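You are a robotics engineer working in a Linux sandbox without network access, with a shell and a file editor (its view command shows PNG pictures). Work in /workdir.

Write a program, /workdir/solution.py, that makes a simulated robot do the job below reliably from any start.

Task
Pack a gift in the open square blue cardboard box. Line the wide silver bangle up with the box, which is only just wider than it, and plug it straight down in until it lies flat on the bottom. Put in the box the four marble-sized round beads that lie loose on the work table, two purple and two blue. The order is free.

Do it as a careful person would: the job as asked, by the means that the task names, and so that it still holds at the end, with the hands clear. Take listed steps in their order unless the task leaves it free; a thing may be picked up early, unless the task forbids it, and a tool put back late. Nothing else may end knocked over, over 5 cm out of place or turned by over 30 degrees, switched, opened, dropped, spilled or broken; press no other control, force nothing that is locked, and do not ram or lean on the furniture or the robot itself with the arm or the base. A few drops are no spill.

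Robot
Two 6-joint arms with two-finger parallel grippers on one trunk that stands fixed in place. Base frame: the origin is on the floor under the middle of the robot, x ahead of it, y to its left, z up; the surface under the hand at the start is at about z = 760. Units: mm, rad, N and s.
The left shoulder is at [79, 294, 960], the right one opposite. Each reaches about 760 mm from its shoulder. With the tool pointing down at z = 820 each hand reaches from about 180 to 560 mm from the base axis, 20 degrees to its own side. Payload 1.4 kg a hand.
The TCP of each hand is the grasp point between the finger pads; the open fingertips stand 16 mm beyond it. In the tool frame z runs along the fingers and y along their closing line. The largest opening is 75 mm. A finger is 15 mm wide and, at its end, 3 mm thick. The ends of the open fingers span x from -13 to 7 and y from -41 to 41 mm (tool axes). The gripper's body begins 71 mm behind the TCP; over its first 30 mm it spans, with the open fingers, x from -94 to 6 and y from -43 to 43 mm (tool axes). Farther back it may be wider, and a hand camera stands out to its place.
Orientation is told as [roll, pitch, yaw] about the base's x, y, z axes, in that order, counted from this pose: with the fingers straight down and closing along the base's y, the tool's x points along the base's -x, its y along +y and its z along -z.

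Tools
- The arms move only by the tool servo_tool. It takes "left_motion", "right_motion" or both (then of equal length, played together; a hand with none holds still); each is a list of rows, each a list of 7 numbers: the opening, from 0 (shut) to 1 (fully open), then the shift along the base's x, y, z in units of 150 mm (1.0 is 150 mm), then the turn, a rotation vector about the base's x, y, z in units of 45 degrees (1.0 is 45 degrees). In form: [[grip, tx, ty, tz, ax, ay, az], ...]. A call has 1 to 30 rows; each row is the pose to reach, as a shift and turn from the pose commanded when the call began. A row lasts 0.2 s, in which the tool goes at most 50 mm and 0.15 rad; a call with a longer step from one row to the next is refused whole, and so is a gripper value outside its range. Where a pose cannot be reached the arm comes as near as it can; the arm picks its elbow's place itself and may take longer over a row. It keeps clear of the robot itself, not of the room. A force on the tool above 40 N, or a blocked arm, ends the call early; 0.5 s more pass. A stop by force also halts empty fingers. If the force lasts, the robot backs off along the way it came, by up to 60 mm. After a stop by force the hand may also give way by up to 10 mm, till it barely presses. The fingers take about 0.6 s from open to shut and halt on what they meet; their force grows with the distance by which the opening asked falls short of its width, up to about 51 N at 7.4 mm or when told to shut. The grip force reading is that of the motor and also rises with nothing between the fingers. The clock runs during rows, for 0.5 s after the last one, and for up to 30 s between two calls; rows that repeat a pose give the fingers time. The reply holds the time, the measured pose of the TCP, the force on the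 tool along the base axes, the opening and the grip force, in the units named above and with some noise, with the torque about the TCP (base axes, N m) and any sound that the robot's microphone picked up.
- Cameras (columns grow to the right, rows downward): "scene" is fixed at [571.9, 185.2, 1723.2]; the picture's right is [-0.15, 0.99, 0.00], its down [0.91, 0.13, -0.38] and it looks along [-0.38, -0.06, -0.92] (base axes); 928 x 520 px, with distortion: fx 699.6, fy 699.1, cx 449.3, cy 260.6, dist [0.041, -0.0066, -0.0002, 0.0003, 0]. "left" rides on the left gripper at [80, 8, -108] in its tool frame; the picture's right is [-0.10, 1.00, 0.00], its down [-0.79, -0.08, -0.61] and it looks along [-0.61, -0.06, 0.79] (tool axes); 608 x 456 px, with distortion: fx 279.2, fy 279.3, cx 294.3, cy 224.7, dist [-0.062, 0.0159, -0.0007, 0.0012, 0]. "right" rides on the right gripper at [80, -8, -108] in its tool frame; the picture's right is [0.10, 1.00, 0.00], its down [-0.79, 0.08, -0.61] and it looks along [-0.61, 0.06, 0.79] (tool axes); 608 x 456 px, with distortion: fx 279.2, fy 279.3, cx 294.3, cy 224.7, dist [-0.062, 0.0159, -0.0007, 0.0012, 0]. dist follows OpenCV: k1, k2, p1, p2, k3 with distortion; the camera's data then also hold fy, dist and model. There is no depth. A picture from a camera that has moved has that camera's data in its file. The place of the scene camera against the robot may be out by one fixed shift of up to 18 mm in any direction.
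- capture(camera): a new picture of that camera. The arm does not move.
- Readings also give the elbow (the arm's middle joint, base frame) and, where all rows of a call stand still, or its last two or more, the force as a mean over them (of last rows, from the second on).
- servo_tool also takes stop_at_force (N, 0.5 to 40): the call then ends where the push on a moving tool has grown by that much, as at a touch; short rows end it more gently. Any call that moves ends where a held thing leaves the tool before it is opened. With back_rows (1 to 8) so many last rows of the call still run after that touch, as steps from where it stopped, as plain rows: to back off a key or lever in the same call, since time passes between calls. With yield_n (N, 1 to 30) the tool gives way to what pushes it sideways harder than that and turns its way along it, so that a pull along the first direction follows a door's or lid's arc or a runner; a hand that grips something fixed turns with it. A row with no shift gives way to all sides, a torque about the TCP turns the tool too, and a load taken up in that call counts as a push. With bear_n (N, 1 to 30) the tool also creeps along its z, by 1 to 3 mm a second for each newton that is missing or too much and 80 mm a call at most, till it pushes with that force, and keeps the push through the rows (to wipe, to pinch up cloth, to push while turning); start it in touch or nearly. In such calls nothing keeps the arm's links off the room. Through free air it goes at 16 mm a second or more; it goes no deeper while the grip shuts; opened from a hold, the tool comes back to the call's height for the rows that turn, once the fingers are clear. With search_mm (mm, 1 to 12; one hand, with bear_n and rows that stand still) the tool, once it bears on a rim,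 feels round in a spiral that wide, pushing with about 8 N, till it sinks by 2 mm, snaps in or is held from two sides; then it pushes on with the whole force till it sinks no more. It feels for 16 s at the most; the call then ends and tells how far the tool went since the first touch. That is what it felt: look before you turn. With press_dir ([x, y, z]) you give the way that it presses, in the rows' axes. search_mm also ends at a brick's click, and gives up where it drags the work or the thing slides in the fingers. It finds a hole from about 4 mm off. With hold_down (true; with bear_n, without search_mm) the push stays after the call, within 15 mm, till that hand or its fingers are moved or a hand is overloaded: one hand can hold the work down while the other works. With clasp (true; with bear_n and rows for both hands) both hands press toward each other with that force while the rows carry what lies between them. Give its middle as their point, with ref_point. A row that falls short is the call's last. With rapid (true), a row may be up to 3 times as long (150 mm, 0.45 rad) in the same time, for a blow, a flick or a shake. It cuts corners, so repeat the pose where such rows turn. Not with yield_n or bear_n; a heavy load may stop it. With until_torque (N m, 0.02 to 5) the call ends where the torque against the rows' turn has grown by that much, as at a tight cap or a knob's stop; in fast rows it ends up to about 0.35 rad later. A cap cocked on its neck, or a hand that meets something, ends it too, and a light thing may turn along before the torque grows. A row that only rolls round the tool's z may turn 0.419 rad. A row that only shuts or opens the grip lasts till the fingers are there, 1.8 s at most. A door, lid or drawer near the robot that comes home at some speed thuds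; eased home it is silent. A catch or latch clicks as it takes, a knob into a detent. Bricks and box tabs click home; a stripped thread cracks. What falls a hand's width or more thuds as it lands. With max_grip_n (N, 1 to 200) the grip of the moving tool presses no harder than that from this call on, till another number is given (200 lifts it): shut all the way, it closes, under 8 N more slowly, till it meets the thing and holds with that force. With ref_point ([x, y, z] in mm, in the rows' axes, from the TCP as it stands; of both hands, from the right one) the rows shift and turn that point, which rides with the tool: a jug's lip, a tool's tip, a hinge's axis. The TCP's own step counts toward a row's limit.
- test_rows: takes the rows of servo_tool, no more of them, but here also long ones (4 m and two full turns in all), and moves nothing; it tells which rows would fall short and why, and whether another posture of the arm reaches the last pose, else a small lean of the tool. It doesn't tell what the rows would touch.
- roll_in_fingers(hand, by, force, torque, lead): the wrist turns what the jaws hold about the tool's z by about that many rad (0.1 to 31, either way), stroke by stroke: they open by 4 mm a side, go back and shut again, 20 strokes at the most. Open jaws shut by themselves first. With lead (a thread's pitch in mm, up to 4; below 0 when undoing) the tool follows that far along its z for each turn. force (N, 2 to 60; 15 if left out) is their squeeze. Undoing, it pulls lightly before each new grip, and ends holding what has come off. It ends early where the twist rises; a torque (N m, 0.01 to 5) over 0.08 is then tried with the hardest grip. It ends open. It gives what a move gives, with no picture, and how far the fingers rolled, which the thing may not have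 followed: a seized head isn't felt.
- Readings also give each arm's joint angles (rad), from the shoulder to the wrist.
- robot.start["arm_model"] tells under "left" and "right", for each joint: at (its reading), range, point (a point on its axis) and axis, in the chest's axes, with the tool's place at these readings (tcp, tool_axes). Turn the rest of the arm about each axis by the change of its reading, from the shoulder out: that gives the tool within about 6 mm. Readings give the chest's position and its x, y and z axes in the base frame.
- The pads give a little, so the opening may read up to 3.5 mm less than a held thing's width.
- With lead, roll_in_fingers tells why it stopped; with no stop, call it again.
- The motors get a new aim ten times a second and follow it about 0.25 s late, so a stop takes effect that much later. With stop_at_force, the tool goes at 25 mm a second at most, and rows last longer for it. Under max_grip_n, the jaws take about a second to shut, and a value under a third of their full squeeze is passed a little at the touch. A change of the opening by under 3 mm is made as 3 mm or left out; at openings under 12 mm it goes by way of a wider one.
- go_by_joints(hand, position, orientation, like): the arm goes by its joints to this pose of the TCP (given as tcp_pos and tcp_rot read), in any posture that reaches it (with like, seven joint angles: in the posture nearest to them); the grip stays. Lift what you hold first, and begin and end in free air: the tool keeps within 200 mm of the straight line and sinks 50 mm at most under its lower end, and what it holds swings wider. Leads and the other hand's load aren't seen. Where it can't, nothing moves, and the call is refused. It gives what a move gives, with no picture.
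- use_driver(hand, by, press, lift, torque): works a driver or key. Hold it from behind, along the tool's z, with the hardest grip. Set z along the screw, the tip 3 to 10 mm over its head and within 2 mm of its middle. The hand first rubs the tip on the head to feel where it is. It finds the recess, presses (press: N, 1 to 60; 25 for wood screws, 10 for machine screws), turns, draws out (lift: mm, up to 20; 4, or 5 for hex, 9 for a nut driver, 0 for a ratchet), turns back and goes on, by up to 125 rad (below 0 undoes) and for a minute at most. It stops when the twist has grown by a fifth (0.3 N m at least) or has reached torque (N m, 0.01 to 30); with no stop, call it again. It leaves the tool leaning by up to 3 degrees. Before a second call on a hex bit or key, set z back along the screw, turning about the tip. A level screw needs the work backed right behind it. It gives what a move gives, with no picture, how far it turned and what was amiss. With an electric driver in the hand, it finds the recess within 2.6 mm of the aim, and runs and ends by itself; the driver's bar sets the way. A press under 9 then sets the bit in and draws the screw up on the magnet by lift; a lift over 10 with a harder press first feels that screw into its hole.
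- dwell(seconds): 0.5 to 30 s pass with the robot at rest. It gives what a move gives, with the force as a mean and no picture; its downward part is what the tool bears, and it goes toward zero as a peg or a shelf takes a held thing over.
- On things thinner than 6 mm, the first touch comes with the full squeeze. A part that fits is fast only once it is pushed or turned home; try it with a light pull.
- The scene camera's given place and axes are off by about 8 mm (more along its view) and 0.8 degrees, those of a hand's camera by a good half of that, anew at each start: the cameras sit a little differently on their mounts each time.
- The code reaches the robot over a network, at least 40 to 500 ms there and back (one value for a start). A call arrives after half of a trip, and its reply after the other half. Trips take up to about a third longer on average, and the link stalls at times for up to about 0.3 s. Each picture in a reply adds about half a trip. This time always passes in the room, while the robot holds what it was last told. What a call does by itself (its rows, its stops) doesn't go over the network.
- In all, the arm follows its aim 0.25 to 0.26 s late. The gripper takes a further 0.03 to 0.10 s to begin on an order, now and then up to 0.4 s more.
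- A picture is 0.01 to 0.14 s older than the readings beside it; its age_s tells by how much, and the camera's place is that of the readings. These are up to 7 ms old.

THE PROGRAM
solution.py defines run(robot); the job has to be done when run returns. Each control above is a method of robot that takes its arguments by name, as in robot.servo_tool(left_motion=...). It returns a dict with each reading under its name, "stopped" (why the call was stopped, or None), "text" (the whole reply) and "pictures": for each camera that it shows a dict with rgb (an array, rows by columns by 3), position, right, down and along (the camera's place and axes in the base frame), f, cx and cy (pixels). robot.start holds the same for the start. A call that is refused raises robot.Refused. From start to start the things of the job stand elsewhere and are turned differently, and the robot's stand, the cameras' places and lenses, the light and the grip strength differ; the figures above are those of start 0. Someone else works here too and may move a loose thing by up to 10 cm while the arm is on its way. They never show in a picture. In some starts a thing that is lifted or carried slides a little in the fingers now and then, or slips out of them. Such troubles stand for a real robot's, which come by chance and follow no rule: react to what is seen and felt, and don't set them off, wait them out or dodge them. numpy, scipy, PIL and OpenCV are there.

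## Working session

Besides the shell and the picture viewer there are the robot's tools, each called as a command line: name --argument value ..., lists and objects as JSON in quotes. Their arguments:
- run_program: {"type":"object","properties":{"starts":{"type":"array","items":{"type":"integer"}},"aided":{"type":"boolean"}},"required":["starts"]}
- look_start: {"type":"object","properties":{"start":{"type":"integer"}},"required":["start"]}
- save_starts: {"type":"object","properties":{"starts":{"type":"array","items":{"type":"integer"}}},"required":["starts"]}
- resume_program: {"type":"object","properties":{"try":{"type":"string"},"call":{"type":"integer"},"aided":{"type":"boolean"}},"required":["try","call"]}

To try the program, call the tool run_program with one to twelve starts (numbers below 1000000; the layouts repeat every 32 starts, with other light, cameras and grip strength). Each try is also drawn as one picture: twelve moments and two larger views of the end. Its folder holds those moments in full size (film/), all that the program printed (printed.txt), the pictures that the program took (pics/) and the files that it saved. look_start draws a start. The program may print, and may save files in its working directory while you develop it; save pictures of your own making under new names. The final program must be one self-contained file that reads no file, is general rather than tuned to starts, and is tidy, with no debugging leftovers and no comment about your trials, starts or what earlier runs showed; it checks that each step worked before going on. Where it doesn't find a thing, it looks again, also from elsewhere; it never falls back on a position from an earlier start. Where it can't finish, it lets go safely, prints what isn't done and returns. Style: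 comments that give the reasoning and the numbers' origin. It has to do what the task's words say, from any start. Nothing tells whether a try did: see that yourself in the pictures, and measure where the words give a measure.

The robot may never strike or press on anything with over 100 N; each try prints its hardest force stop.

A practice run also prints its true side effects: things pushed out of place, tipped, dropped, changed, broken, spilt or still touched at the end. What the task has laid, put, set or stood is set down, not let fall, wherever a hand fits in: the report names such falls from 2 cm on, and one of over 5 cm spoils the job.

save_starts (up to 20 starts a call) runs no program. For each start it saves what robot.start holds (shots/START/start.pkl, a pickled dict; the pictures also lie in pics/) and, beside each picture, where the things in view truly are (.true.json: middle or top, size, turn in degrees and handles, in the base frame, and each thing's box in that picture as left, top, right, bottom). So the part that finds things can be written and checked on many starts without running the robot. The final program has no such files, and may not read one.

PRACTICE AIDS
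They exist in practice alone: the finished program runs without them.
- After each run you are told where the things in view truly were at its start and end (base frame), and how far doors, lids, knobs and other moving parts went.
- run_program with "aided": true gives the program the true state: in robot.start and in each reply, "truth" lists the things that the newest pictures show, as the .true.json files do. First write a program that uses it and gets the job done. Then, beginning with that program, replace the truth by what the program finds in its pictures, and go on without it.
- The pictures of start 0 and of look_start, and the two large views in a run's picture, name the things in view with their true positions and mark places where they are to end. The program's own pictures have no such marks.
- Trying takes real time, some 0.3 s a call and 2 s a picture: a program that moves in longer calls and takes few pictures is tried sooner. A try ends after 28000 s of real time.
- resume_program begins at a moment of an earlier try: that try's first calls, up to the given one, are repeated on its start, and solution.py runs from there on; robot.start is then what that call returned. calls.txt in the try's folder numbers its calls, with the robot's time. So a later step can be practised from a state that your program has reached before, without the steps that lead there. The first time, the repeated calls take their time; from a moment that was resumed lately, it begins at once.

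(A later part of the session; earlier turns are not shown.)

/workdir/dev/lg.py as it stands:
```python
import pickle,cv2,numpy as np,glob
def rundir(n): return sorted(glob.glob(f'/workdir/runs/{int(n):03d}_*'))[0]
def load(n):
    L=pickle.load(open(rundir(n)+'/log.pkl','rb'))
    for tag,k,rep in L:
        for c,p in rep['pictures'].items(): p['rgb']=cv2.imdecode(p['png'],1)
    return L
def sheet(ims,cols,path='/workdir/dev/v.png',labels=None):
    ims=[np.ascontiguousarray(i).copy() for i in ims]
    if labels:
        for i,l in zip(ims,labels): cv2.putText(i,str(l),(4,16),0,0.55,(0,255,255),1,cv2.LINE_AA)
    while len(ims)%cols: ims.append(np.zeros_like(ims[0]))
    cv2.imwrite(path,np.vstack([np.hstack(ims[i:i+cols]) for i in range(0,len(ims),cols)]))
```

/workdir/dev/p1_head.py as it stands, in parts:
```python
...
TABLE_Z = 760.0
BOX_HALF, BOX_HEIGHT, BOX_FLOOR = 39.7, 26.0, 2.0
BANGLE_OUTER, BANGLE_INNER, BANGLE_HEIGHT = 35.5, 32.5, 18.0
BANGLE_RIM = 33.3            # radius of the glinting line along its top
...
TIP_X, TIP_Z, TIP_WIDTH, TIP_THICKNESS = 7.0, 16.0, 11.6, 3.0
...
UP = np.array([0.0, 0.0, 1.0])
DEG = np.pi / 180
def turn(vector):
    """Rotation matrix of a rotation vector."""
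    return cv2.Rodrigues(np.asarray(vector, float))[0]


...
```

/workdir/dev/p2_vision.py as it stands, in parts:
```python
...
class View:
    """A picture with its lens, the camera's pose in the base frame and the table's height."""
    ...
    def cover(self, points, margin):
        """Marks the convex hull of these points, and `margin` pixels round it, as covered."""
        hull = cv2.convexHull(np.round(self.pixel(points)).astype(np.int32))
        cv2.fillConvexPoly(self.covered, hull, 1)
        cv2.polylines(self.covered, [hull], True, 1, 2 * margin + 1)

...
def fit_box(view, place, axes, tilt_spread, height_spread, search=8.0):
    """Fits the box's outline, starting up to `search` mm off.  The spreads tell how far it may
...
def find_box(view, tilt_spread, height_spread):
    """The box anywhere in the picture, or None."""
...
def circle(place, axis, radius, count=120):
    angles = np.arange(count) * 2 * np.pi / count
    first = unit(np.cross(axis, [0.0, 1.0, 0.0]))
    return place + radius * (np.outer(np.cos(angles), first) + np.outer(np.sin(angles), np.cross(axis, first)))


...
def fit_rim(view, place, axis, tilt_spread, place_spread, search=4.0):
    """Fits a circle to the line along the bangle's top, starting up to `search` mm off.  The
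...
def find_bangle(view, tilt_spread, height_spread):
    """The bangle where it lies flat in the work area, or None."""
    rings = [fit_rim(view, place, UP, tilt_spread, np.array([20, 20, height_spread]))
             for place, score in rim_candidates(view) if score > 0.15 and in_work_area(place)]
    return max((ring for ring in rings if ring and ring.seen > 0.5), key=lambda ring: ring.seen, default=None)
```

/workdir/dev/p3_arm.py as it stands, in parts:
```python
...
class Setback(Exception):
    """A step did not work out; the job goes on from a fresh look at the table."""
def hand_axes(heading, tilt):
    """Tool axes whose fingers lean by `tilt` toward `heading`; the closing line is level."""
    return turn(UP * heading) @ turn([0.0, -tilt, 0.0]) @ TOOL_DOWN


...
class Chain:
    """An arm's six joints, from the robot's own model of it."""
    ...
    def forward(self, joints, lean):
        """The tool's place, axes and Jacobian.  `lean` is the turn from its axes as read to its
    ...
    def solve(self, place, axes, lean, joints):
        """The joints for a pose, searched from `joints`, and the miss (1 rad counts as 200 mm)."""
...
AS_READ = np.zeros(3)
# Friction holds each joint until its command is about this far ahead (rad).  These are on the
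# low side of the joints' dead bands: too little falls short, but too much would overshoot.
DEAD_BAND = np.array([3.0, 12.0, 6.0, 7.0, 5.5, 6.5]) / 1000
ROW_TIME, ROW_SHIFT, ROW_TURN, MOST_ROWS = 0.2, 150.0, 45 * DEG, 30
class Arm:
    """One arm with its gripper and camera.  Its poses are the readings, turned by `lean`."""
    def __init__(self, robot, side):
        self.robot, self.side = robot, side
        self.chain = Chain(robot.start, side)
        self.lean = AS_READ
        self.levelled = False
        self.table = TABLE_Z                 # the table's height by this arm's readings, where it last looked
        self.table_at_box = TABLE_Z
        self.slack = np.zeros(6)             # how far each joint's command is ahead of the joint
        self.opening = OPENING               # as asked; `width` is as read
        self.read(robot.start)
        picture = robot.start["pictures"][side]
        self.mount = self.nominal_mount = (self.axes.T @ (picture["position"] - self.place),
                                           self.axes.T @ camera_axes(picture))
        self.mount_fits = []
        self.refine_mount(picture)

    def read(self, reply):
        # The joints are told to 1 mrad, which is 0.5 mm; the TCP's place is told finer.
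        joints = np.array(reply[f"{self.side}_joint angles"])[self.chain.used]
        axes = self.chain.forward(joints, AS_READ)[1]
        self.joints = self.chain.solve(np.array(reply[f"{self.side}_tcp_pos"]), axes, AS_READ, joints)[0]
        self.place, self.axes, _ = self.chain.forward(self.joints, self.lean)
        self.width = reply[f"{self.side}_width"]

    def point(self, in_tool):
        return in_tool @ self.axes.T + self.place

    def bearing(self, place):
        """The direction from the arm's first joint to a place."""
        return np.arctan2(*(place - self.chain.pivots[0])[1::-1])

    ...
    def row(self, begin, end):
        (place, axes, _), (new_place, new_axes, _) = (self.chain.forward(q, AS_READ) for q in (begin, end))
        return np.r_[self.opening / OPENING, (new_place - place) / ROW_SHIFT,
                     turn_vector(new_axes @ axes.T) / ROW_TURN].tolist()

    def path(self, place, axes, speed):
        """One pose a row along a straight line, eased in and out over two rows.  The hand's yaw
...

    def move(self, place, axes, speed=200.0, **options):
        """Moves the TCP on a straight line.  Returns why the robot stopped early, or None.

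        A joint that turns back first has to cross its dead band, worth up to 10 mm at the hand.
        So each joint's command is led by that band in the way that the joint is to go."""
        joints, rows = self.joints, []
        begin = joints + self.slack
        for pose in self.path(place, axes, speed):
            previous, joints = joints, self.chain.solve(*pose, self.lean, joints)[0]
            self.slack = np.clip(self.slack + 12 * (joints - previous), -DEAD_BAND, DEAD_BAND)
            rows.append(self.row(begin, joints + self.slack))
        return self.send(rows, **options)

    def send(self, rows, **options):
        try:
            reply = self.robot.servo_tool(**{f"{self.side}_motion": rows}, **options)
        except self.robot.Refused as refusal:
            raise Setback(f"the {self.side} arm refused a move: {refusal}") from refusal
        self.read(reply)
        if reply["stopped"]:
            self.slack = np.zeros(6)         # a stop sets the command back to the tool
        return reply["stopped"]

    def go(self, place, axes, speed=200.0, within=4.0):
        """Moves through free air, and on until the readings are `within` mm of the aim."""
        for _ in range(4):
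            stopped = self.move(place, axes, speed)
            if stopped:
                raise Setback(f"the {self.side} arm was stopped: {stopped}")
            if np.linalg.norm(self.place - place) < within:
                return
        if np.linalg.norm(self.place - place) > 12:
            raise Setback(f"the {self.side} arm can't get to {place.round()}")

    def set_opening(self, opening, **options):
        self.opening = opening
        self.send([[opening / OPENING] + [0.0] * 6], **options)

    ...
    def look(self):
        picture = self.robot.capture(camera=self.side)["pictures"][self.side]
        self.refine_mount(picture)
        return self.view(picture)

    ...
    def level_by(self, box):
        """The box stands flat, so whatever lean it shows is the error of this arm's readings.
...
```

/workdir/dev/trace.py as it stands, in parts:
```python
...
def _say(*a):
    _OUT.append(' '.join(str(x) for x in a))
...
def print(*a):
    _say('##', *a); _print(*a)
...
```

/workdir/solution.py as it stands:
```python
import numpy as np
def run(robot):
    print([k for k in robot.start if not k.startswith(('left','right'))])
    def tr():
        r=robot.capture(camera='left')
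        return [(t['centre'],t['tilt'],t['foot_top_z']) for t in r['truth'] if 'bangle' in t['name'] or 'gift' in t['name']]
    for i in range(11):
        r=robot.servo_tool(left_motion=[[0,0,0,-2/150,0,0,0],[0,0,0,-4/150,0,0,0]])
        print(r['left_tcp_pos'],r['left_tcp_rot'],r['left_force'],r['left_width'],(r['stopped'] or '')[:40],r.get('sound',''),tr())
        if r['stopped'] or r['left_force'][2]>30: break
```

```bash
cd /workdir/dev; cat > j1.py <<'E'
import sys,pickle
from lg import rundir
exec(open('p1_head.py').read()+open('p2_vision.py').read()+open('p3_arm.py').read())
np.set_printoptions(precision=1,suppress=True,linewidth=220,formatter={'float':lambda x:f'{x:6.1f}'})
def series(run,side):
    T=pickle.load(open(rundir(run)+'/trace.pkl','rb')); st=T['log'][0][1]; C=Chain(st,side)
    def q_of(r):
        j=np.array(r[side+'_joint angles'])[C.used]; return C.solve(np.array(r[side+'_tcp_pos']),C.forward(j,AS_READ)[1],AS_READ,j)[0]
    q=q_of(st); c=q.copy(); p,R,_=C.forward(q,AS_READ); out=[]
    for e in T['log'][1:]:
        if e[0]!='servo_tool' or side+'_motion' not in e[2]: continue
        if e[3]['stopped']: break
        r=np.array(e[2][side+'_motion'][-1]); p=p+r[1:4]*150; R=turn(r[4:]*45*DEG)@R
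        q2=q_of(e[3]); c2=C.solve(p,R,AS_READ,q2)[0]
        out.append((e[1],len(e[2][side+'_motion']),c2-c,q2-q,c2-q2,q2)); q,c=q2,c2
    return out
if __name__=='__main__':
    for n,k,dc,dq,e,q in series(sys.argv[1],sys.argv[2]): print(f'{n:3d} {k:2d} dc',dc*1000,' dq',dq*1000,' e',e*1000)
E
python3 j1.py 6 left
```

```text
  2 10 dc [ 454.1  -39.5  606.2 -905.1  -12.7 -281.7]  dq [ 451.8  -49.0  601.8 -898.7   -7.3 -273.1]  e [   2.3    9.6    4.4   -6.3   -5.4   -8.6]
  4  2 dc [ -36.5   20.2   36.4  -36.2  -31.0   -7.7]  dq [ -32.9   14.3   40.2  -38.5  -32.6  -11.0]  e [  -1.3   15.5    0.6   -4.1   -3.8   -5.4]
  6  7 dc [-400.5  303.4 -447.0  153.7  -17.8  -75.0]  dq [-398.3  305.2 -435.5  144.3  -16.1  -75.3]  e [  -3.5   13.7  -11.0    5.3   -5.5   -5.1]
  8  1 dc [   0.0    0.0   -0.0    0.0    0.0    0.0]  dq [  -1.2    0.7   -0.7   -0.0   -0.1   -0.2]  e [  -2.3   13.0  -10.3    5.4   -5.4   -4.9]
  9  5 dc [ -23.5   61.3   62.0 -130.3   -9.3  -20.7]  dq [ -20.9   66.7   39.5 -113.2   -5.0  -24.0]  e [  -4.8    7.5   12.3  -11.7   -9.7   -1.7]
 10  2 dc [  -2.6  -29.1   10.3   -3.3   -4.4   16.1]  dq [  -1.7   -3.3   16.1  -11.8   -6.9   12.3]  e [  -5.7  -18.3    6.5   -3.2   -7.2    2.2]
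 11  2 dc [  -0.9   -1.7  -17.9   22.5   13.5  -22.2]  dq [  -3.8   -7.5   -1.8   13.3    4.7  -14.8]  e [  -2.9  -12.6   -9.6    6.0    1.6   -5.2]
 12  2 dc [   8.9   29.5   -3.6  -19.1  -13.2   18.7]  dq [   4.4    3.8   -2.8  -18.0   -5.2   11.4]  e [   1.6   13.1  -10.4    4.9   -6.3    2.0]
 14  2 dc [   3.6    1.8    6.8   25.3   15.9  -13.0]  dq [   0.2    2.9   -0.7   27.8    3.1   -7.8]  e [   4.9   12.0   -3.0    2.4    6.5   -3.3]
 15  2 dc [   3.4  -15.1    6.9  -30.4    1.9   19.0]  dq [   6.9   -1.9    3.3  -18.4    4.9   11.9]  e [   1.4   -1.2    0.6   -9.6    3.4    3.8]
 16  2 dc [  -9.5    9.5  -14.1   16.2  -14.3  -18.0]  dq [  -4.6    1.2   -0.5    0.2   -7.3   -8.8]  e [  -3.4    7.1  -13.0    6.4   -3.6   -5.5]
 18  3 dc [  -4.3   58.7   35.9  -91.1   13.1   -1.5]  dq [  -4.9   55.0   14.7  -75.6    2.7   -3.9]  e [  -2.8   10.9    8.2   -9.1    6.8   -3.2]
 19  2 dc [   6.6  -15.1    8.8   -1.6   -7.9   15.4]  dq [   4.3   -0.9   15.2  -11.2   -0.5    7.4]  e [  -0.6   -3.4    1.8    0.4   -0.6    4.9]
 20  2 dc [  -9.7   -3.2  -18.6   23.6    0.3  -17.9]  dq [  -5.0    0.9   -7.3   22.3    0.3   -5.0]  e [  -5.3   -7.5   -9.6    1.7   -0.5   -8.0]
 21  2 dc [   7.2   -8.0   11.2  -27.0   -4.4    0.3]  dq [   3.0   -3.2   -1.9  -24.0   -1.7   -4.0]  e [  -1.1  -12.2    3.5   -1.3   -3.3   -3.7]
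 23  2 dc [   2.1   26.8    3.4   25.5   13.7   20.5]  dq [   1.9    1.3    0.6   20.0    9.0   15.9]  e [  -0.9   13.2    6.3    4.1    1.5    0.9]
 24  2 dc [   0.3    1.2    1.1  -22.3  -17.4  -21.0]  dq [  -1.8    5.7    5.3  -17.0   -9.9  -13.8]  e [   1.2    8.7    2.1   -1.2   -6.0   -6.4]
 25  2 dc [   2.1  -28.1  -16.7   22.6   14.7   18.7]  dq [  -0.9   -2.6   -9.7   22.4    2.7    6.2]  e [   4.2  -16.8   -4.9   -1.0    5.9    6.2]
 26  2 dc [   2.9   -1.8   17.5  -27.9    0.8   -7.2]  dq [   4.2   -5.3    9.3  -25.0    4.7    1.2]  e [   3.0  -13.4    3.4   -3.9    2.0   -2.2]
 28  1 dc [   0.0   -0.0    0.0   -0.0    0.0   -0.0]  dq [   1.2   -0.3    1.4   -3.2    2.4    1.1]  e [   1.8  -13.0    2.0   -0.7   -0.4   -3.3]
 30  3 dc [  -8.2  -25.2  -44.5   84.6  -17.1   -9.1]  dq [  -3.6  -27.4  -15.8   70.2   -5.2   -9.6]  e [  -2.8  -10.9  -26.7   13.6  -12.3   -2.8]
 31  2 dc [   7.4   22.3  -16.0    0.2   -0.7   20.0]  dq [   2.4    5.6  -29.6   11.1   -4.2   11.4]  e [   2.2    5.9  -13.0    2.7   -8.9    5.7]
 32  2 dc [  -7.0  -24.4   25.2  -24.8   14.0  -17.6]  dq [  -4.0   -1.9    7.8  -11.0    4.3  -11.0]  e [  -0.8  -16.6    4.3  -11.1    0.8   -0.9]
 33  2 dc [   9.0   -2.0    5.7    1.0  -12.0   19.7]  dq [   6.4   -1.2   10.5   -4.3   -2.2   13.4]  e [   1.8  -17.3   -0.6   -5.8   -8.9    5.4]
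 35  5 dc [   1.3  -51.6  -44.3   95.4   13.5  -15.6]  dq [   0.4  -47.6  -33.5   91.0    4.1   -6.6]  e [   2.7  -21.3  -11.4   -1.5    0.4   -3.6]
 36  2 dc [   1.1   -5.0   14.8  -23.2  -12.0   17.6]  dq [   1.5   -8.2    4.1  -18.9   -4.2    9.5]  e [   2.3  -18.1   -0.7   -5.8   -7.4    4.5]
 37  2 dc [  -6.6   26.7  -13.3   24.2   13.6  -18.5]  dq [  -2.4    0.4    1.1   11.4    4.9  -12.4]  e [  -1.9    8.2  -15.2    7.0    1.3   -1.6]
 39 10 dc [ 334.2 -379.3  481.8 -121.1  116.9  357.1]  dq [ 325.3 -354.1  463.4 -103.4  112.1  349.2]  e [   7.0  -16.9    3.2  -10.7    6.1    6.2]
 40  2 dc [   4.2    6.4    6.7   -4.7    0.2  -15.5]  dq [   7.8   -1.6   10.5   -9.9    4.3   -6.2]  e [   3.3   -8.9   -0.7   -5.5    2.0   -3.0]
 42  2 dc [   2.3   23.3  -18.0   -1.0   -8.2   22.0]  dq [   4.6    6.2   -2.6   -0.5    0.5   13.5]  e [   1.0    8.1  -16.1   -5.9   -6.7    5.4]
 43  2 dc [  -8.4  -10.2   -3.8   -0.3   -4.6  -17.6]  dq [  -5.0    0.7  -10.2    2.3   -2.6   -8.9]  e [  -2.4   -2.9   -9.6   -8.6   -8.7   -3.3]
 44  2 dc [   8.6  -15.9   18.7   -2.6   12.6   17.2]  dq [   4.2   -6.9   10.0   -6.0    3.4    8.1]  e [   2.1  -11.9   -1.0   -5.2    0.6    5.8]
 46  2 dc [  -9.1   60.9   17.1  -49.3  -14.8  -17.8]  dq [  -4.4   44.0   12.0  -41.1   -3.4   -9.3]  e [  -2.7    5.1    4.1  -13.5  -10.7   -2.7]
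 47  2 dc [   7.3  -29.7    4.8   -9.5   -0.0   17.5]  dq [   2.6   -3.2    4.3   -8.0   -3.5    9.6]  e [   2.0  -21.4    4.5  -14.9   -7.3    5.2]
 48  2 dc [  -7.4   -3.0    0.4   -0.8   13.9  -18.4]  dq [  -4.2   -3.9   -0.2   -1.9    5.6  -13.2]  e [  -1.2  -20.5    5.1  -13.7    1.0   -0.0]
 49  2 dc [   8.9    9.7    0.9   13.7  -13.2   21.3]  dq [   6.4   -4.7    7.1    3.7   -3.6   15.3]  e [   1.3   -6.1   -1.1   -3.7   -8.6    6.0]
 51  2 dc [  -9.0   10.1  -15.6    3.9   -0.8  -19.1]  dq [  -4.4    0.8   -3.7    2.8   -2.4   -6.3]  e [  -3.2    3.1  -13.1   -2.6   -7.0   -6.8]
 53  2 dc [  -5.1  -11.8   14.3  -16.6   -1.6   -5.5]  dq [  -1.9    0.4   -2.8   -2.6   -1.0  -10.9]  e [  -6.4   -9.1    4.0  -16.6   -7.6   -1.4]
 54  2 dc [  -3.1   -8.7    5.2    0.5   -0.3   18.5]  dq [  -7.7   -2.0    4.1   -4.1   -6.2    8.4]  e [  -1.9  -15.9    5.1  -12.0   -1.6    8.7]
 55  2 dc [  10.2    8.0    1.1   17.9   16.4  -16.4]  dq [   4.1   -0.5    6.0   10.6   11.7  -10.0]  e [   4.2   -7.4    0.1   -4.7    3.1    2.3]
 56  2 dc [   0.4   15.1  -16.8  -21.2  -16.5   20.3]  dq [   1.1    6.6   -4.7  -16.9   -3.9   17.1]  e [   3.5    1.1  -11.9   -9.0   -9.5    5.5]
```

```bash
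cd /workdir/dev; cat > x2.py <<'E'

import pickle
def run(robot):
    arms=[Arm(robot,'left'),Arm(robot,'right')]
    cmd={a.side:a.chain.forward(a.joints,AS_READ)[:2] for a in arms}
    C={a.side:a.joints.copy() for a in arms}
    log=[]
    def send(tag,seqs,des=None):
        k={}
        for a,seq in zip(arms,seqs):
            k[a.side+'_motion']=[a.row(C[a.side],c) for c in seq]
        q0=[a.joints for a in arms]; c0=[C[a.side] for a in arms]
        rep=robot.servo_tool(**k)
        for i,(a,seq) in enumerate(zip(arms,seqs)):
            a.read(rep); C[a.side]=seq[-1]
            log.append((tag,a.side,c0[i],q0[i],seq[-1],a.joints,None if des is None else des[i],None if des is None else a.place-a.chain.forward(des[i],AS_READ)[0]))
    home=[a.chain.solve(np.array(p),hand_axes(h,t*DEG),AS_READ,a.joints)[0] for a,p,h,t in zip(arms,([420,200,840.],[520,-150,850.]),(-.3,.2),(12,25))]
    ramp=lambda a,b,n:[a+(b-a)*s for s in (np.arange(n)+1)/n]
    ease=lambda a,b,n:[a+(b-a)*np.sin(s*np.pi/2) for s in (np.arange(n)+1)/n]
    send('go',[ramp(C[a.side],h,15) for a,h in zip(arms,home)])
    w=np.array([.5,1,-1,1,1,1])/1000
    for d in [3]*14+[-3]*26+[3]*20:
        send('stair',[[C[a.side]+d*w] for a in arms])
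    rng=np.random.default_rng(1)
    for name in ('plain2','band2','band6','bandease','dither','half6'):
        for i in range(20):
            des=[]
            for a,h in zip(arms,home):
                p,R,_=a.chain.forward(h,AS_READ)
                des.append(a.chain.solve(p+rng.normal(0,2,3),R,AS_READ,h)[0])
            seqs=[]
            for a,q in zip(arms,des):
                c=C[a.side]; e=c-a.joints; dq=q-a.joints
                band=np.array([3,13,8,6,5,4.])/1000*(0.5 if name=='half6' else 1)
                lead=np.where(np.abs(dq)>0.001,np.sign(dq)*band,np.clip(e,-band,band)*0.7)
                if name=='plain2': seqs.append(ramp(c,c+dq,2))
                if name=='band2': seqs.append(ramp(c,q+lead,2))
                if name in('band6','half6'): seqs.append(ramp(c,q+lead,6))
                if name=='bandease': seqs.append(ease(c,q+lead,10))
                if name=='dither': seqs.append([q+np.array([4,15,12,9,7,7.])/1000*k*np.array([1,1,-1,1,1,1]) for k in (1.8,-1.6,1.4,-1.2,1,-.8,.6,-.4,0)])
            send(name,seqs,des)
    pickle.dump(log,open('ident.pkl','wb'))
E
cat p1_head.py p2_vision.py p3_arm.py x2.py > ../solution.py
cat > j2.py <<'E'
import sys,pickle,numpy as np
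from lg import rundir
np.set_printoptions(precision=1,suppress=True,linewidth=220,formatter={'float':lambda x:f'{x:5.1f}'})
for run in sys.argv[1:]:
  L=pickle.load(open(rundir(run)+'/ident.pkl','rb'))
  for name in dict.fromkeys(l[0] for l in L):
    if name in('go','stair'): continue
    for s in('left','right'):
        X=[l for l in L if l[0]==name and l[1]==s][1:]
        E=np.array([l[5]-l[6] for l in X])*1000; P=np.array([l[7] for l in X]); S=np.sign(np.array([l[6]-l[3] for l in X]))
        print(f'{run} {name:9s} {s[0]} pos mean',P.mean(0),'sd',P.std(0),' q sd',E.std(0),'mean',E.mean(0),'over',(E*S).mean(0))
E
```

```text
(no output)
```

run_program --starts '[0,3]' --aided true

```text
start 0: the program ran to its end; ended at 284 s after 181 calls; force stops 0; side effects: none; picture: runs/008_start0/film.png
truly, at the start (base frame, mm): silver bangle middle [436.0, 153.0, 769.0], turned 56.0 degrees; gift box middle [299.0, 93.0, 773.0], turned -158.0 degrees; large amethyst bead middle [273.0, -19.0, 768.0], turned 113.0 degrees; large amethyst bead middle [311.0, 436.0, 768.0], turned -63.0 degrees; large lapis bead middle [455.0, -203.0, 768.0], turned 22.0 degrees; large lapis bead middle [425.0, -38.0, 768.0], turned -152.0 degrees; chain-nose pliers middle [580.0, 147.0, 764.0], turned -90.0 degrees; chain-nose pliers handle middle [616.0, 155.0, 764.0], turned to -0.0 degrees (shut 17.0, open 0.0); peacock pendant middle [588.0, 47.0, 766.0], turned -90.0 degrees; round pendant blank middle [566.0, -32.0, 761.0], turned -90.0 degrees; flat-nose pliers middle [607.0, 373.0, 764.0], turned -18.0 degrees; stone bead link middle [609.0, 63.0, 764.0], turned 90.0 degrees; wire-wrapped silk bead middle [633.0, 84.0, 765.0], turned -128.0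 degrees; stone bead link middle [609.0, 32.0, 764.0], turned -90.0 degrees; stone bead link middle [653.0, 100.0, 764.0], turned 45.0 degrees; flat-nose pliers handle middle [610.0, 408.0, 764.0], turned to -0.0 degrees (shut 17.0, open 0.0)
truly, at the end (base frame, mm): silver bangle middle [436.0, 153.0, 769.0], turned 56.0 degrees; gift box middle [299.0, 93.0, 773.0], turned -158.0 degrees; large amethyst bead middle [273.0, -19.0, 768.0], turned 113.0 degrees; large amethyst bead middle [311.0, 436.0, 768.0], turned -63.0 degrees; large lapis bead middle [455.0, -203.0, 768.0], turned 22.0 degrees; large lapis bead middle [425.0, -38.0, 768.0], turned -152.0 degrees; round-nose pliers handle middle [589.0, -215.0, 764.0], turned to -0.0 degrees (shut 17.0, open 0.0); round pendant blank middle [566.0, -32.0, 761.0], turned -90.0 degrees; round-nose pliers middle [613.0, -242.0, 764.0], turned 28.0 degrees; chain-nose pliers middle [580.0, 147.0, 764.0], turned -90.0 degrees; howlite bead middle [560.0, -305.0, 764.0], turned 4.0 degrees; wire-wrapped silk bead middle [663.0, -29.0, 765.0], turned -39.0 degrees; wire-wrapped silk bead middle [626.0, 6.0, 765.0], turned -91.0 degrees; chain-nose pliers handle middle [616.0, 155.0, 764.0], turned to -0.0 degrees (shut 17.0, open 0.0); stone bead link middle [609.0, 32.0, 764.0], turned -90.0 degrees; peacock pendant middle [588.0, 47.0, 766.0], turned -90.0 degrees
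truly, parts that move: chain-nose pliers handle turns from 17 (shut) to 0 (open) degrees: -0 at the start, -0 to -0 on the way, -0 at the end; flat-nose pliers handle turns from 17 (shut) to 0 (open) degrees: -0 at the start, -0 to -0 on the way, -0 at the end; round-nose pliers handle turns from 17 (shut) to 0 (open) degrees: -0 at the start, -0 to -0 on the way, -0 at the end

start 3: the program ran to its end; ended at 273 s after 181 calls; force stops 0; side effects: none; picture: runs/008_start3/film.png
truly, at the start (base frame, mm): silver bangle middle [518.0, 104.0, 769.0], turned 138.0 degrees; gift box middle [435.0, -146.0, 773.0], turned -68.0 degrees; large amethyst bead middle [323.0, -186.0, 768.0], turned -155.0 degrees; large amethyst bead middle [318.0, 111.0, 768.0], turned -5.0 degrees; large lapis bead middle [440.0, -237.0, 768.0], turned 9.0 degrees; large lapis bead middle [332.0, -87.0, 768.0], turned 64.0 degrees; round pendant blank middle [616.0, -132.0, 761.0], turned -90.0 degrees; copper disc middle [615.0, 535.0, 761.0], turned -90.0 degrees; steel bench block middle [640.0, 470.0, 769.0], turned -84.0 degrees; peacock pendant middle [638.0, -53.0, 766.0], turned -90.0 degrees; flat-nose pliers middle [657.0, 273.0, 764.0], turned -18.0 degrees
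truly, at the end (base frame, mm): silver bangle middle [518.0, 104.0, 769.0], turned 138.0 degrees; gift box middle [435.0, -146.0, 773.0], turned -68.0 degrees; large amethyst bead middle [323.0, -186.0, 768.0], turned -155.0 degrees; large amethyst bead middle [318.0, 111.0, 768.0], turned -5.0 degrees; large lapis bead middle [332.0, -87.0, 768.0], turned 64.0 degrees; round pendant blank middle [616.0, -132.0, 761.0], turned -90.0 degrees; peacock pendant middle [638.0, -53.0, 766.0], turned -90.0 degrees; stone bead link middle [659.0, -68.0, 764.0], turned -90.0 degrees; wire-wrapped silk bead middle [676.0, -94.0, 765.0], turned -91.0 degrees; stone bead link middle [689.0, -118.0, 764.0], turned 174.0 degrees; stone bead link middle [659.0, -37.0, 764.0], turned 90.0 degrees; wire-wrapped silk bead middle [713.0, -129.0, 765.0], turned -39.0 degrees; round-nose pliers handle middle [639.0, -315.0, 764.0], turned to -0.0 degrees (shut 17.0, open 0.0); wire-wrapped silk bead middle [683.0, -16.0, 765.0], turned -128.0 degrees; lobster clasp middle [709.0, -57.0, 762.0], turned -32.0 degrees; lobster clasp middle [712.0, -47.0, 762.0], turned 161.0 degrees
truly, parts that move: round-nose pliers handle turns from 17 (shut) to 0 (open) degrees: -0 at the start, -0 to -0 on the way, -0 at the end
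```

```bash
cd /workdir/dev; ls ../runs | tail -2; python3 j2.py 8 9; python3 - <<'E'
import pickle,numpy as np,cv2
from lg import *
ims=[]
for run in (8,9):
  L=pickle.load(open(rundir(run)+'/ident.pkl','rb'))
  for s in('left','right'):
    X=[l for l in L if l[0]=='stair' and l[1]==s]; c=np.array([l[4] for l in X]); q=np.array([l[5] for l in X]); m=c.mean(0)
    for j in range(6):
        im=np.full((260,260,3),255,np.uint8); P=np.c_[130+(c[:,j]-m[j])*2800,130-(q[:,j]-m[j])*2800].astype(np.int32)
        cv2.line(im,(0,260),(260,0),(200,200,200)); cv2.polylines(im,[P],False,(200,0,0),1,cv2.LINE_AA); cv2.rectangle(im,(0,0),(259,259),(0,0,0)); ims.append(im)
sheet(ims,6)
E
```

```text
008_start0
008_start3
8 plain2    l pos mean [  0.0   0.0  -0.0] sd [  2.0   1.3   2.4]  q sd [  3.0   8.2   7.1   5.4   2.9   4.5] mean [ -0.2   0.1   0.1  -0.3  -0.4  -0.1] over [ -2.1  -4.3  -4.8  -1.8  -1.4  -3.1]
8 plain2    r pos mean [ -0.1   0.1  -0.2] sd [  1.8   1.6   3.1]  q sd [  3.1   6.2   9.4   6.9   3.0   4.7] mean [  0.3  -0.1   1.1  -1.3   0.2   0.2] over [ -2.9  -4.4  -5.3  -3.5  -1.7  -2.8]
8 band2     l pos mean [ -0.7  -0.5  -1.3] sd [  1.2   0.6   0.9]  q sd [  1.4   2.9   4.7   4.1   1.7   2.6] mean [  1.6   1.2   3.9  -4.1   0.5   2.2] over [ -0.5  -0.4   1.7   2.2  -0.0  -1.8]
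8 band2     r pos mean [ -1.0  -0.1  -1.7] sd [  1.2   0.6   1.2]  q sd [  1.4   3.1   4.9   4.8   2.7   2.0] mean [  0.3   0.8   5.1  -2.9  -0.0   1.9] over [ -0.2  -1.5  -0.4   1.5   0.6  -1.3]
8 band6     l pos mean [ -1.1   0.6  -1.0] sd [  1.2   0.7   1.1]  q sd [  1.2   2.9   5.1   3.9   2.1   2.5] mean [ -0.7  -0.2   4.8  -2.0  -0.2  -0.3] over [  0.1   0.8   0.7   1.5   0.6  -0.5]
8 band6     r pos mean [ -0.3  -0.2  -1.2] sd [  0.9   0.8   1.1]  q sd [  1.9   3.3   5.5   4.9   4.2   3.6] mean [ -0.7   1.6   2.0  -1.8  -0.7   2.0] over [ -0.8  -1.4  -1.7   0.3   0.8  -2.1]
8 bandease  l pos mean [ -1.2   0.2  -1.2] sd [  1.4   0.7   0.5]  q sd [  1.3   2.7   4.7   4.7   1.8   3.0] mean [  0.2   0.2   4.7  -2.1  -0.4   0.5] over [ -0.2   1.0  -0.2   1.7  -0.3  -1.4]
8 bandease  r pos mean [ -0.6  -0.4  -1.3] sd [  1.1   0.8   1.4]  q sd [  1.6   3.7   5.9   5.7   3.6   2.3] mean [ -0.6   1.1   3.1  -1.8  -0.2   1.5] over [ -0.8  -1.5  -0.1   1.2   0.9  -1.6]
8 dither    l pos mean [ -1.4   0.2  -1.3] sd [  0.6   0.5   0.5]  q sd [  1.5   2.0   2.7   2.3   1.5   1.9] mean [  0.8  -1.0   7.4  -4.6   0.7   0.5] over [ -1.1  -0.8  -1.2  -2.0  -0.1   0.4]
8 dither    r pos mean [ -1.0  -0.3  -1.9] sd [  0.7   0.7   0.9]  q sd [  1.4   2.3   3.3   3.0   1.1   1.7] mean [ -0.7   1.0   5.5  -3.6  -1.8   1.6] over [ -0.7  -1.0  -3.0   0.0  -0.4  -0.1]
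8 half6     l pos mean [ -1.2  -0.2  -0.7] sd [  0.8   0.9   1.2]  q sd [  2.2   4.8   5.6   5.4   1.2   3.7] mean [  1.3  -1.8   5.9  -3.2   0.5   2.4] over [ -1.5  -4.1  -4.2  -1.6  -0.6  -2.6]
8 half6     r pos mean [ -0.5  -0.1  -1.2] sd [  1.3   0.7   2.3]  q sd [  2.0   6.3   6.7   5.2   2.4   3.7] mean [ -0.1   1.4   2.0  -1.2  -0.4   1.2] over [ -1.1  -5.1  -4.4  -1.7  -1.5  -2.4]Traceback (most recent call last):
  File "/workdir/dev/j2.py", line 5, in <module>
    L=pickle.load(open(rundir(run)+'/ident.pkl','rb'))
                       ~~~~~~^^^^^
  File "/workdir/dev/lg.py", line 2, in rundir
    def rundir(n): return sorted(glob.glob(f'/workdir/runs/{int(n):03d}_*'))[0]
                          ~~~~~~~~~~~~~~~~~~~~~~~~~~~~~~~~~~~~~~~~~~~~~~~~~~^^^
IndexError: list index out of range
Traceback (most recent call last):
  File "<stdin>", line 5, in <module>
  File "/workdir/dev/lg.py", line 2, in rundir
    def rundir(n): return sorted(glob.glob(f'/workdir/runs/{int(n):03d}_*'))[0]
                          ~~~~~~~~~~~~~~~~~~~~~~~~~~~~~~~~~~~~~~~~~~~~~~~~~~^^^
IndexError: list index out of range
```

View /workdir/dev/v.png

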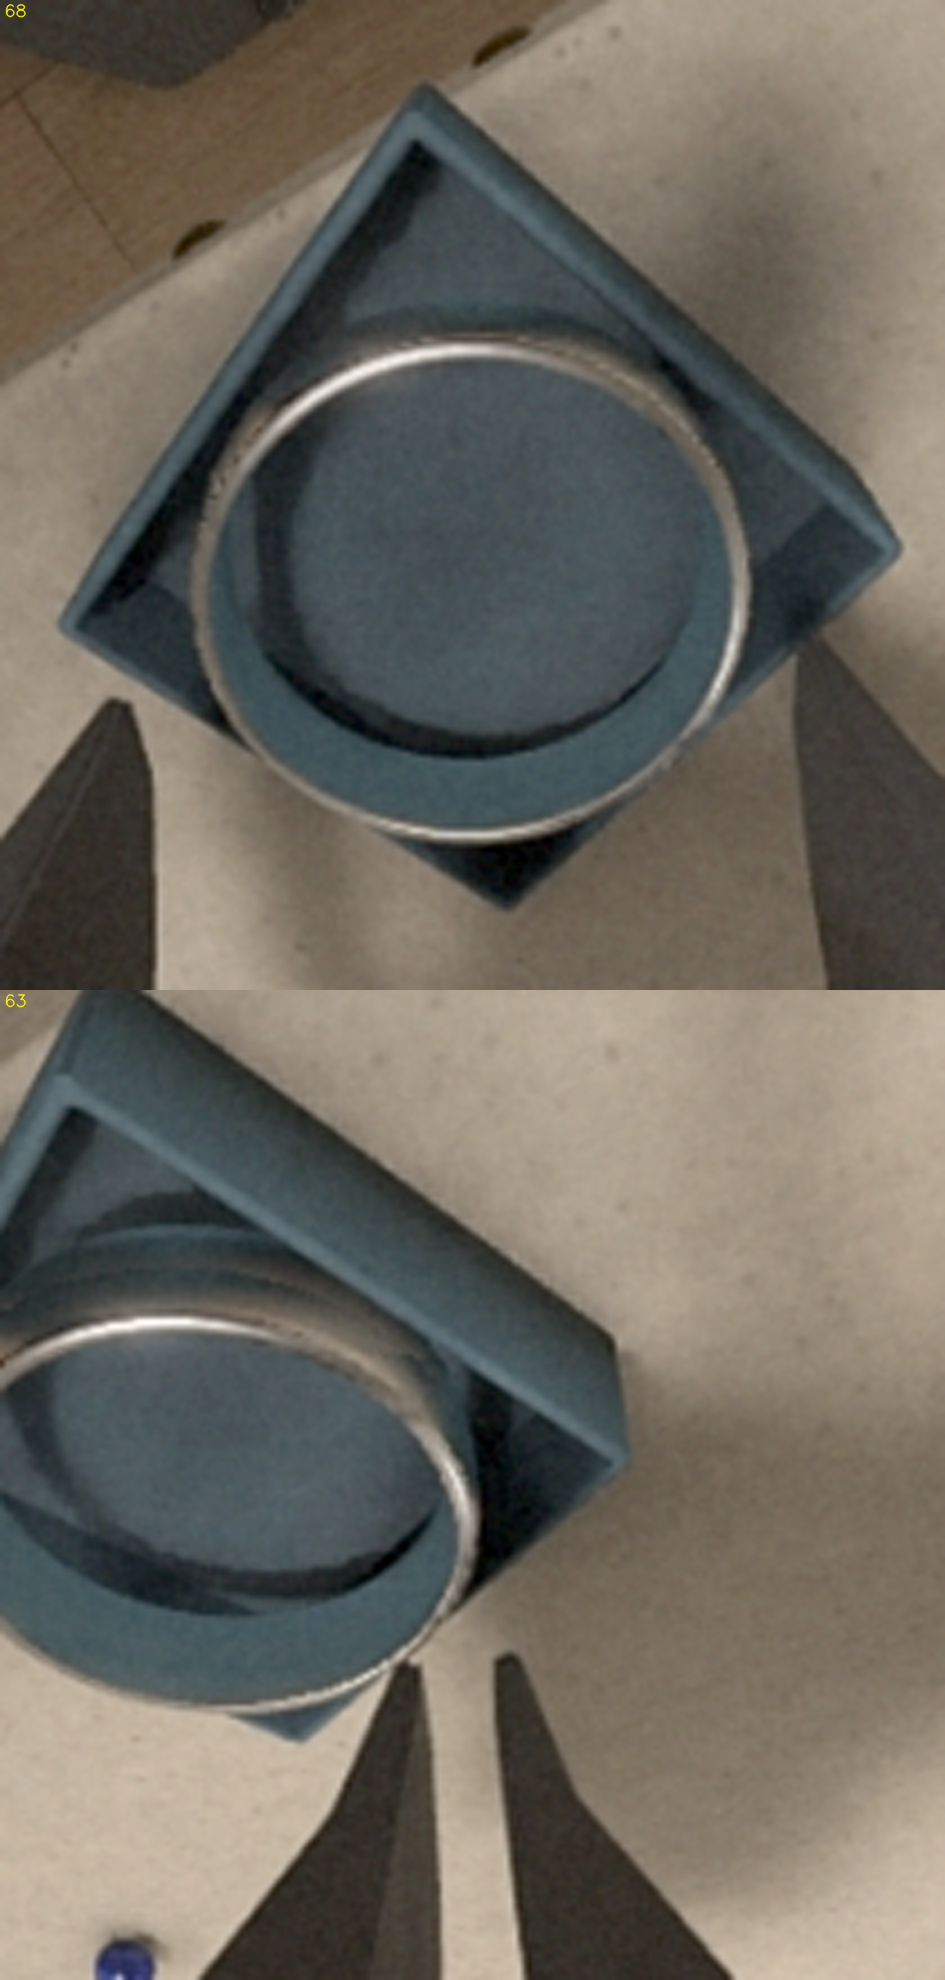

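```bash
cd /workdir/dev; sed -i "s|^def rundir.*|def rundir(n):\n    a=str(n).split('_'); return sorted(glob.glob(f'/workdir/runs/{int(a[0]):03d}_start'+(a[1] if len(a)>1 else '*')))[0]|" lg.py; python3 j2.py 8_3; python3 - <<'E'
import pickle,numpy as np,cv2
from lg import *
ims=[]
for run in ('8_0','8_3'):
  L=pickle.load(open(rundir(run)+'/ident.pkl','rb'))
  for s in('left','right'):
    X=[l for l in L if l[0]=='stair' and l[1]==s]; c=np.array([l[4] for l in X]); q=np.array([l[5] for l in X]); m=c.mean(0)
    for j in range(6):
        im=np.full((200,200,3),255,np.uint8); P=np.c_[100+(c[:,j]-m[j])*2200,100-(q[:,j]-m[j])*2200].astype(np.int32)
        cv2.line(im,(0,200),(200,0),(200,200,200)); cv2.polylines(im,[P],False,(200,0,0),1,cv2.LINE_AA); cv2.rectangle(im,(0,0),(199,199),(0,0,0)); ims.append(im)
sheet(ims,6)
E
```

```text
8_3 plain2    l pos mean [ -0.1   0.1   0.1] sd [  2.1   1.3   2.6]  q sd [  2.9   8.3   7.9   4.6   1.6   3.9] mean [ -0.1  -0.7   0.7  -0.3   0.0  -0.3] over [ -2.0  -5.2  -5.1  -2.2  -0.6  -2.0]
8_3 plain2    r pos mean [ -0.2   0.1  -0.2] sd [  1.6   1.5   2.9]  q sd [  3.1   5.7   8.3   5.8   2.3   4.8] mean [  0.2   0.0   0.8  -0.6  -0.4   0.0] over [ -2.3  -4.2  -4.5  -3.2  -1.7  -2.7]
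8_3 band2     l pos mean [ -0.5  -0.2  -0.5] sd [  1.1   0.5   0.9]  q sd [  1.0   3.7   5.0   4.6   2.4   2.4] mean [  0.7   1.1   0.5   0.3   0.1   0.8] over [  0.2  -0.1   0.3   1.8   1.5  -0.5]
8_3 band2     r pos mean [ -0.7   0.3  -1.2] sd [  1.1   0.8   1.2]  q sd [  1.4   3.2   5.2   4.0   2.2   1.7] mean [  1.1   0.7   3.4  -2.4  -0.1  -0.2] over [  0.3  -0.4   1.4   1.0   1.4  -0.7]
8_3 band6     l pos mean [ -0.4   0.1  -0.4] sd [  1.1   0.9   0.8]  q sd [  2.0   4.1   5.3   4.4   1.8   3.5] mean [ -0.1   1.4  -0.3   1.4  -0.2   0.5] over [ -0.6   0.3   0.7   1.2   0.6  -2.6]
8_3 band6     r pos mean [ -1.0   0.1  -1.5] sd [  1.0   0.7   1.0]  q sd [  1.2   3.1   6.3   4.5   1.4   2.7] mean [  0.7   0.5   4.6  -2.6  -0.1   0.1] over [ -0.3  -1.0   0.4   0.6   0.2  -0.6]
8_3 bandease  l pos mean [ -0.3  -0.1  -0.4] sd [  1.1   0.7   1.0]  q sd [  1.5   2.3   4.6   4.0   2.7   2.7] mean [  0.3   1.8  -0.9   1.5  -0.4   0.0] over [  0.1  -0.4  -0.0   2.6   1.4  -1.1]
8_3 bandease  r pos mean [ -0.6  -0.3  -1.1] sd [  0.9   0.6   0.9]  q sd [  1.1   2.1   5.9   4.6   1.5   1.6] mean [ -0.4   0.8   2.9  -1.7  -0.7  -0.6] over [  0.5   0.4   3.3   1.5   0.1   0.3]
8_3 dither    l pos mean [ -0.8   0.2  -0.9] sd [  0.8   0.5   0.7]  q sd [  1.7   2.6   3.9   2.8   1.7   1.6] mean [ -0.0   1.2   2.0  -0.2  -0.3  -0.5] over [ -1.1  -0.3  -0.1   0.8  -0.2   0.3]
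8_3 dither    r pos mean [ -1.1  -0.4  -2.0] sd [  0.8   0.6   1.3]  q sd [  1.2   2.5   3.7   3.7   1.6   2.0] mean [ -0.5   1.5   4.9  -2.1  -1.6  -1.9] over [ -0.8  -0.5   0.7  -0.3  -0.7   0.5]
8_3 half6     l pos mean [ -0.4  -0.0  -0.5] sd [  1.1   1.1   1.7]  q sd [  3.0   5.9   6.3   5.1   2.0   5.0] mean [  0.5  -0.2   2.5  -2.0   0.2  -0.4] over [ -2.2  -4.4  -1.6   0.0  -1.4  -3.7]
8_3 half6     r pos mean [ -0.4  -0.7  -1.9] sd [  1.2   0.9   2.0]  q sd [  2.4   6.1   7.8   5.8   1.9   3.3] mean [ -1.2   3.3   1.6  -1.3  -0.2  -1.1] over [ -1.7  -5.9  -3.6  -2.5  -0.9  -2.5]
```

View /workdir/dev/v.png

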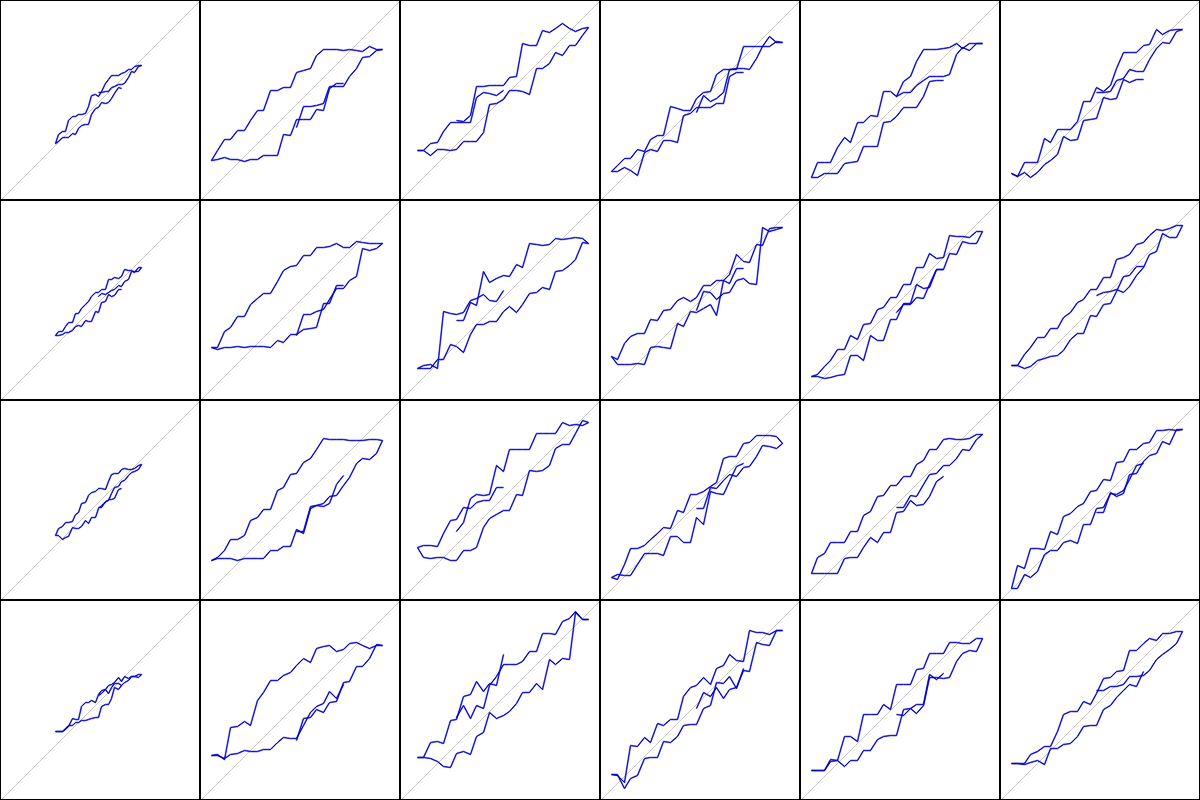

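```bash
cd /workdir/dev; python3 - <<'E'
s=open('p3_arm.py').read()
s=s.replace('''# Friction holds each joint until its command is about this far ahead (rad).  These are on the
# low side of the joints' dead bands: too little falls short, but too much would overshoot.
DEAD_BAND = np.array([3.0, 12.0, 6.0, 7.0, 5.5, 6.5]) / 1000''','''# Friction holds each joint until its command is about this far ahead (rad).
DEAD_BAND = np.array([3.0, 13.0, 8.0, 4.5, 4.5, 5.0]) / 1000''')
s=s.replace('''        self.slack = np.zeros(6)             # how far each joint's command is ahead of the joint
''','''        self.droop = np.zeros(6)             # how far weight keeps each joint behind its command
''')
s=s.replace('''        self.read(robot.start)
''','''        self.read(robot.start)
        self.command = self.joints
''')
a=s.index('    def move('); b=s.index('    def go(')
s=s[:a]+'''    def move(self, place, axes, speed=200.0, **options):
        """Moves the TCP on a straight line.  Returns why the robot stopped early, or None.

        A joint that turns back first has to cross its dead band, worth up to 10 mm at the hand.
        So each joint's command is led by that band in the way that the joint is to go."""
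        joints, lead, commands = self.joints, self.command - self.joints - self.droop, [self.command]
        for pose in self.path(place, axes, speed):
            previous, joints = joints, self.chain.solve(*pose, self.lean, joints)[0]
            lead = np.clip(lead + 12 * (joints - previous), -DEAD_BAND, DEAD_BAND)
            commands.append(joints + self.droop + lead)
        stopped = self.send([self.row(self.command, command) for command in commands[1:]], **options)
        self.command, self.aim = commands[-1], joints
        if stopped:
            # A stop sets the command back to that point of its way which is nearest to the tool.
            way = np.concatenate([np.linspace(a, b, 5) for a, b in zip(commands, commands[1:])])
            self.command = min(way, key=lambda q: np.linalg.norm(self.chain.forward(q, AS_READ)[0] - self.place))
        return stopped

    def send(self, rows, **options):
        try:
            reply = self.robot.servo_tool(**{f"{self.side}_motion": rows}, **options)
        except self.robot.Refused as refusal:
            raise Setback(f"the {self.side} arm refused a move: {refusal}") from refusal
        self.read(reply)
        return reply["stopped"]

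'''+s[b:]
s=s.replace('''            if np.linalg.norm(self.place - place) < within:
                return
        if np.linalg.norm(self.place - place) > 12:''','''            miss = np.linalg.norm(self.place - place)
            # About 1 mm a way is chance; a larger miss is droop and would come again.
            self.droop = np.clip(self.droop + (0.7 if miss > 4 else 0.25) * (self.aim - self.joints), -0.04, 0.04)
            if miss < within:
                return
        if miss > 12:''')
open('p3_arm.py','w').write(s)
E
sed -i 's/39.7, 26.0, 2.0/39.7, 26.0, 4.0/' p1_head.py
cat > x3.py <<'E'

def run(robot):
    L,R=Arm(robot,'left'),Arm(robot,'right')
    v=View(robot.start['pictures']['scene'])
    box=find_box(v,DEG,10); ring=find_bangle(v,DEG,10)
    R.go(np.array([240,-515,950.]),hand_axes(-50*DEG,0))
    a=L
    tilt=15*DEG
    for k in range(2):
        a.go(box.place+UP*(90-15*k),hand_axes(a.bearing(box.place),tilt))
        box=a.level_by(find_box(a.look(),(1.5 if a.levelled else 5)*DEG,15))
    pinch=np.array([-1,0,TIP_Z-(11-8*np.sin(tilt))/np.cos(tilt)])
    ax=hand_axes(a.bearing(ring.place),tilt)
    def aim(ring,rise): return ring.place+UP*rise-ax@pinch
    a.go(aim(ring,55),ax)
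    ring=find_bangle(a.look(),1.5*DEG,12); a.table=ring.place[2]-18
    a.set_opening(30)
    for rise in (22,0):
        a.go(aim(ring,rise),ax,60,2.0)
        ring=fit_rim(a.look(),ring.place,UP,1.5*DEG,np.array([6,6,4.]))
        _say('   off',aim(ring,rise)-a.place)
    a.set_opening(75)
    held=(a.axes.T@(ring.place-a.place),a.axes.T@UP)
    def see(v,search=4.):
        r=fit_rim(v,a.point(held[0]),a.axes@held[1],5*DEG,np.array([3,3,3.]),search)
        h=(a.axes.T@(r.place-a.place),a.axes.T@r.axis); _say('   held',h[0],h[1]/DEG)
        return h
    held=see(a.look())
    for dz in (15,25):
        a.go(a.place+UP*dz,ax,60,3)
        held=see(a.look())
    ax=hand_axes(a.bearing(box.place),tilt); ax=turn(np.cross(ax@held[1],UP))@ax
    def over(rise): return box.place+UP*(rise+18)-ax@held[0]
    for rise in (44,32):
        a.go(over(rise),ax,100,2.0)
        v=a.look(); held=see(v)
        top=circle(a.point(held[0]),a.axes@held[1],BANGLE_RIM,24); low=top-a.axes@held[1]*18
        for i in range(24): v.cover(np.array([top[i],top[i-1],low[i],low[i-1]]),5)
        b=fit_box(v,box.place,box.axes,1.5*DEG,5)
        if b: box=a.level_by(b)
        _say('   off',over(rise)-a.place)
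    a.go(over(32),ax,100,1.5)
    a.move(over(-25),ax,20,stop_at_force=22)
    v=a.look(); see(v); fit_box(v,box.place,box.axes,1.5*DEG,5)
    a.set_opening(35); a.look()
    a.go(a.place+UP*40,a.axes,40); a.look()
    for t in (20,0):
        a.go(box.place+UP*70,hand_axes(a.bearing(box.place),t*DEG)); v=a.look(); find_box(v,1.5*DEG,5); fit_rim(v,box.place+UP*22,UP,DEG,np.array([2,2,2.]))
    a.go(np.array([240,515,950.]),hand_axes(50*DEG,0))
    v=View(robot.capture(camera='scene')['pictures']['scene']); b=find_box(v,DEG,10); fit_rim(v,b.place+UP*22,UP,DEG,np.array([2,2,2.]))
E
cat p1_head.py p2_vision.py p3_arm.py x3.py trace.py > ../solution.py; python3 -c "exec(open('../solution.py').read())"
```

```text
(no output)
```

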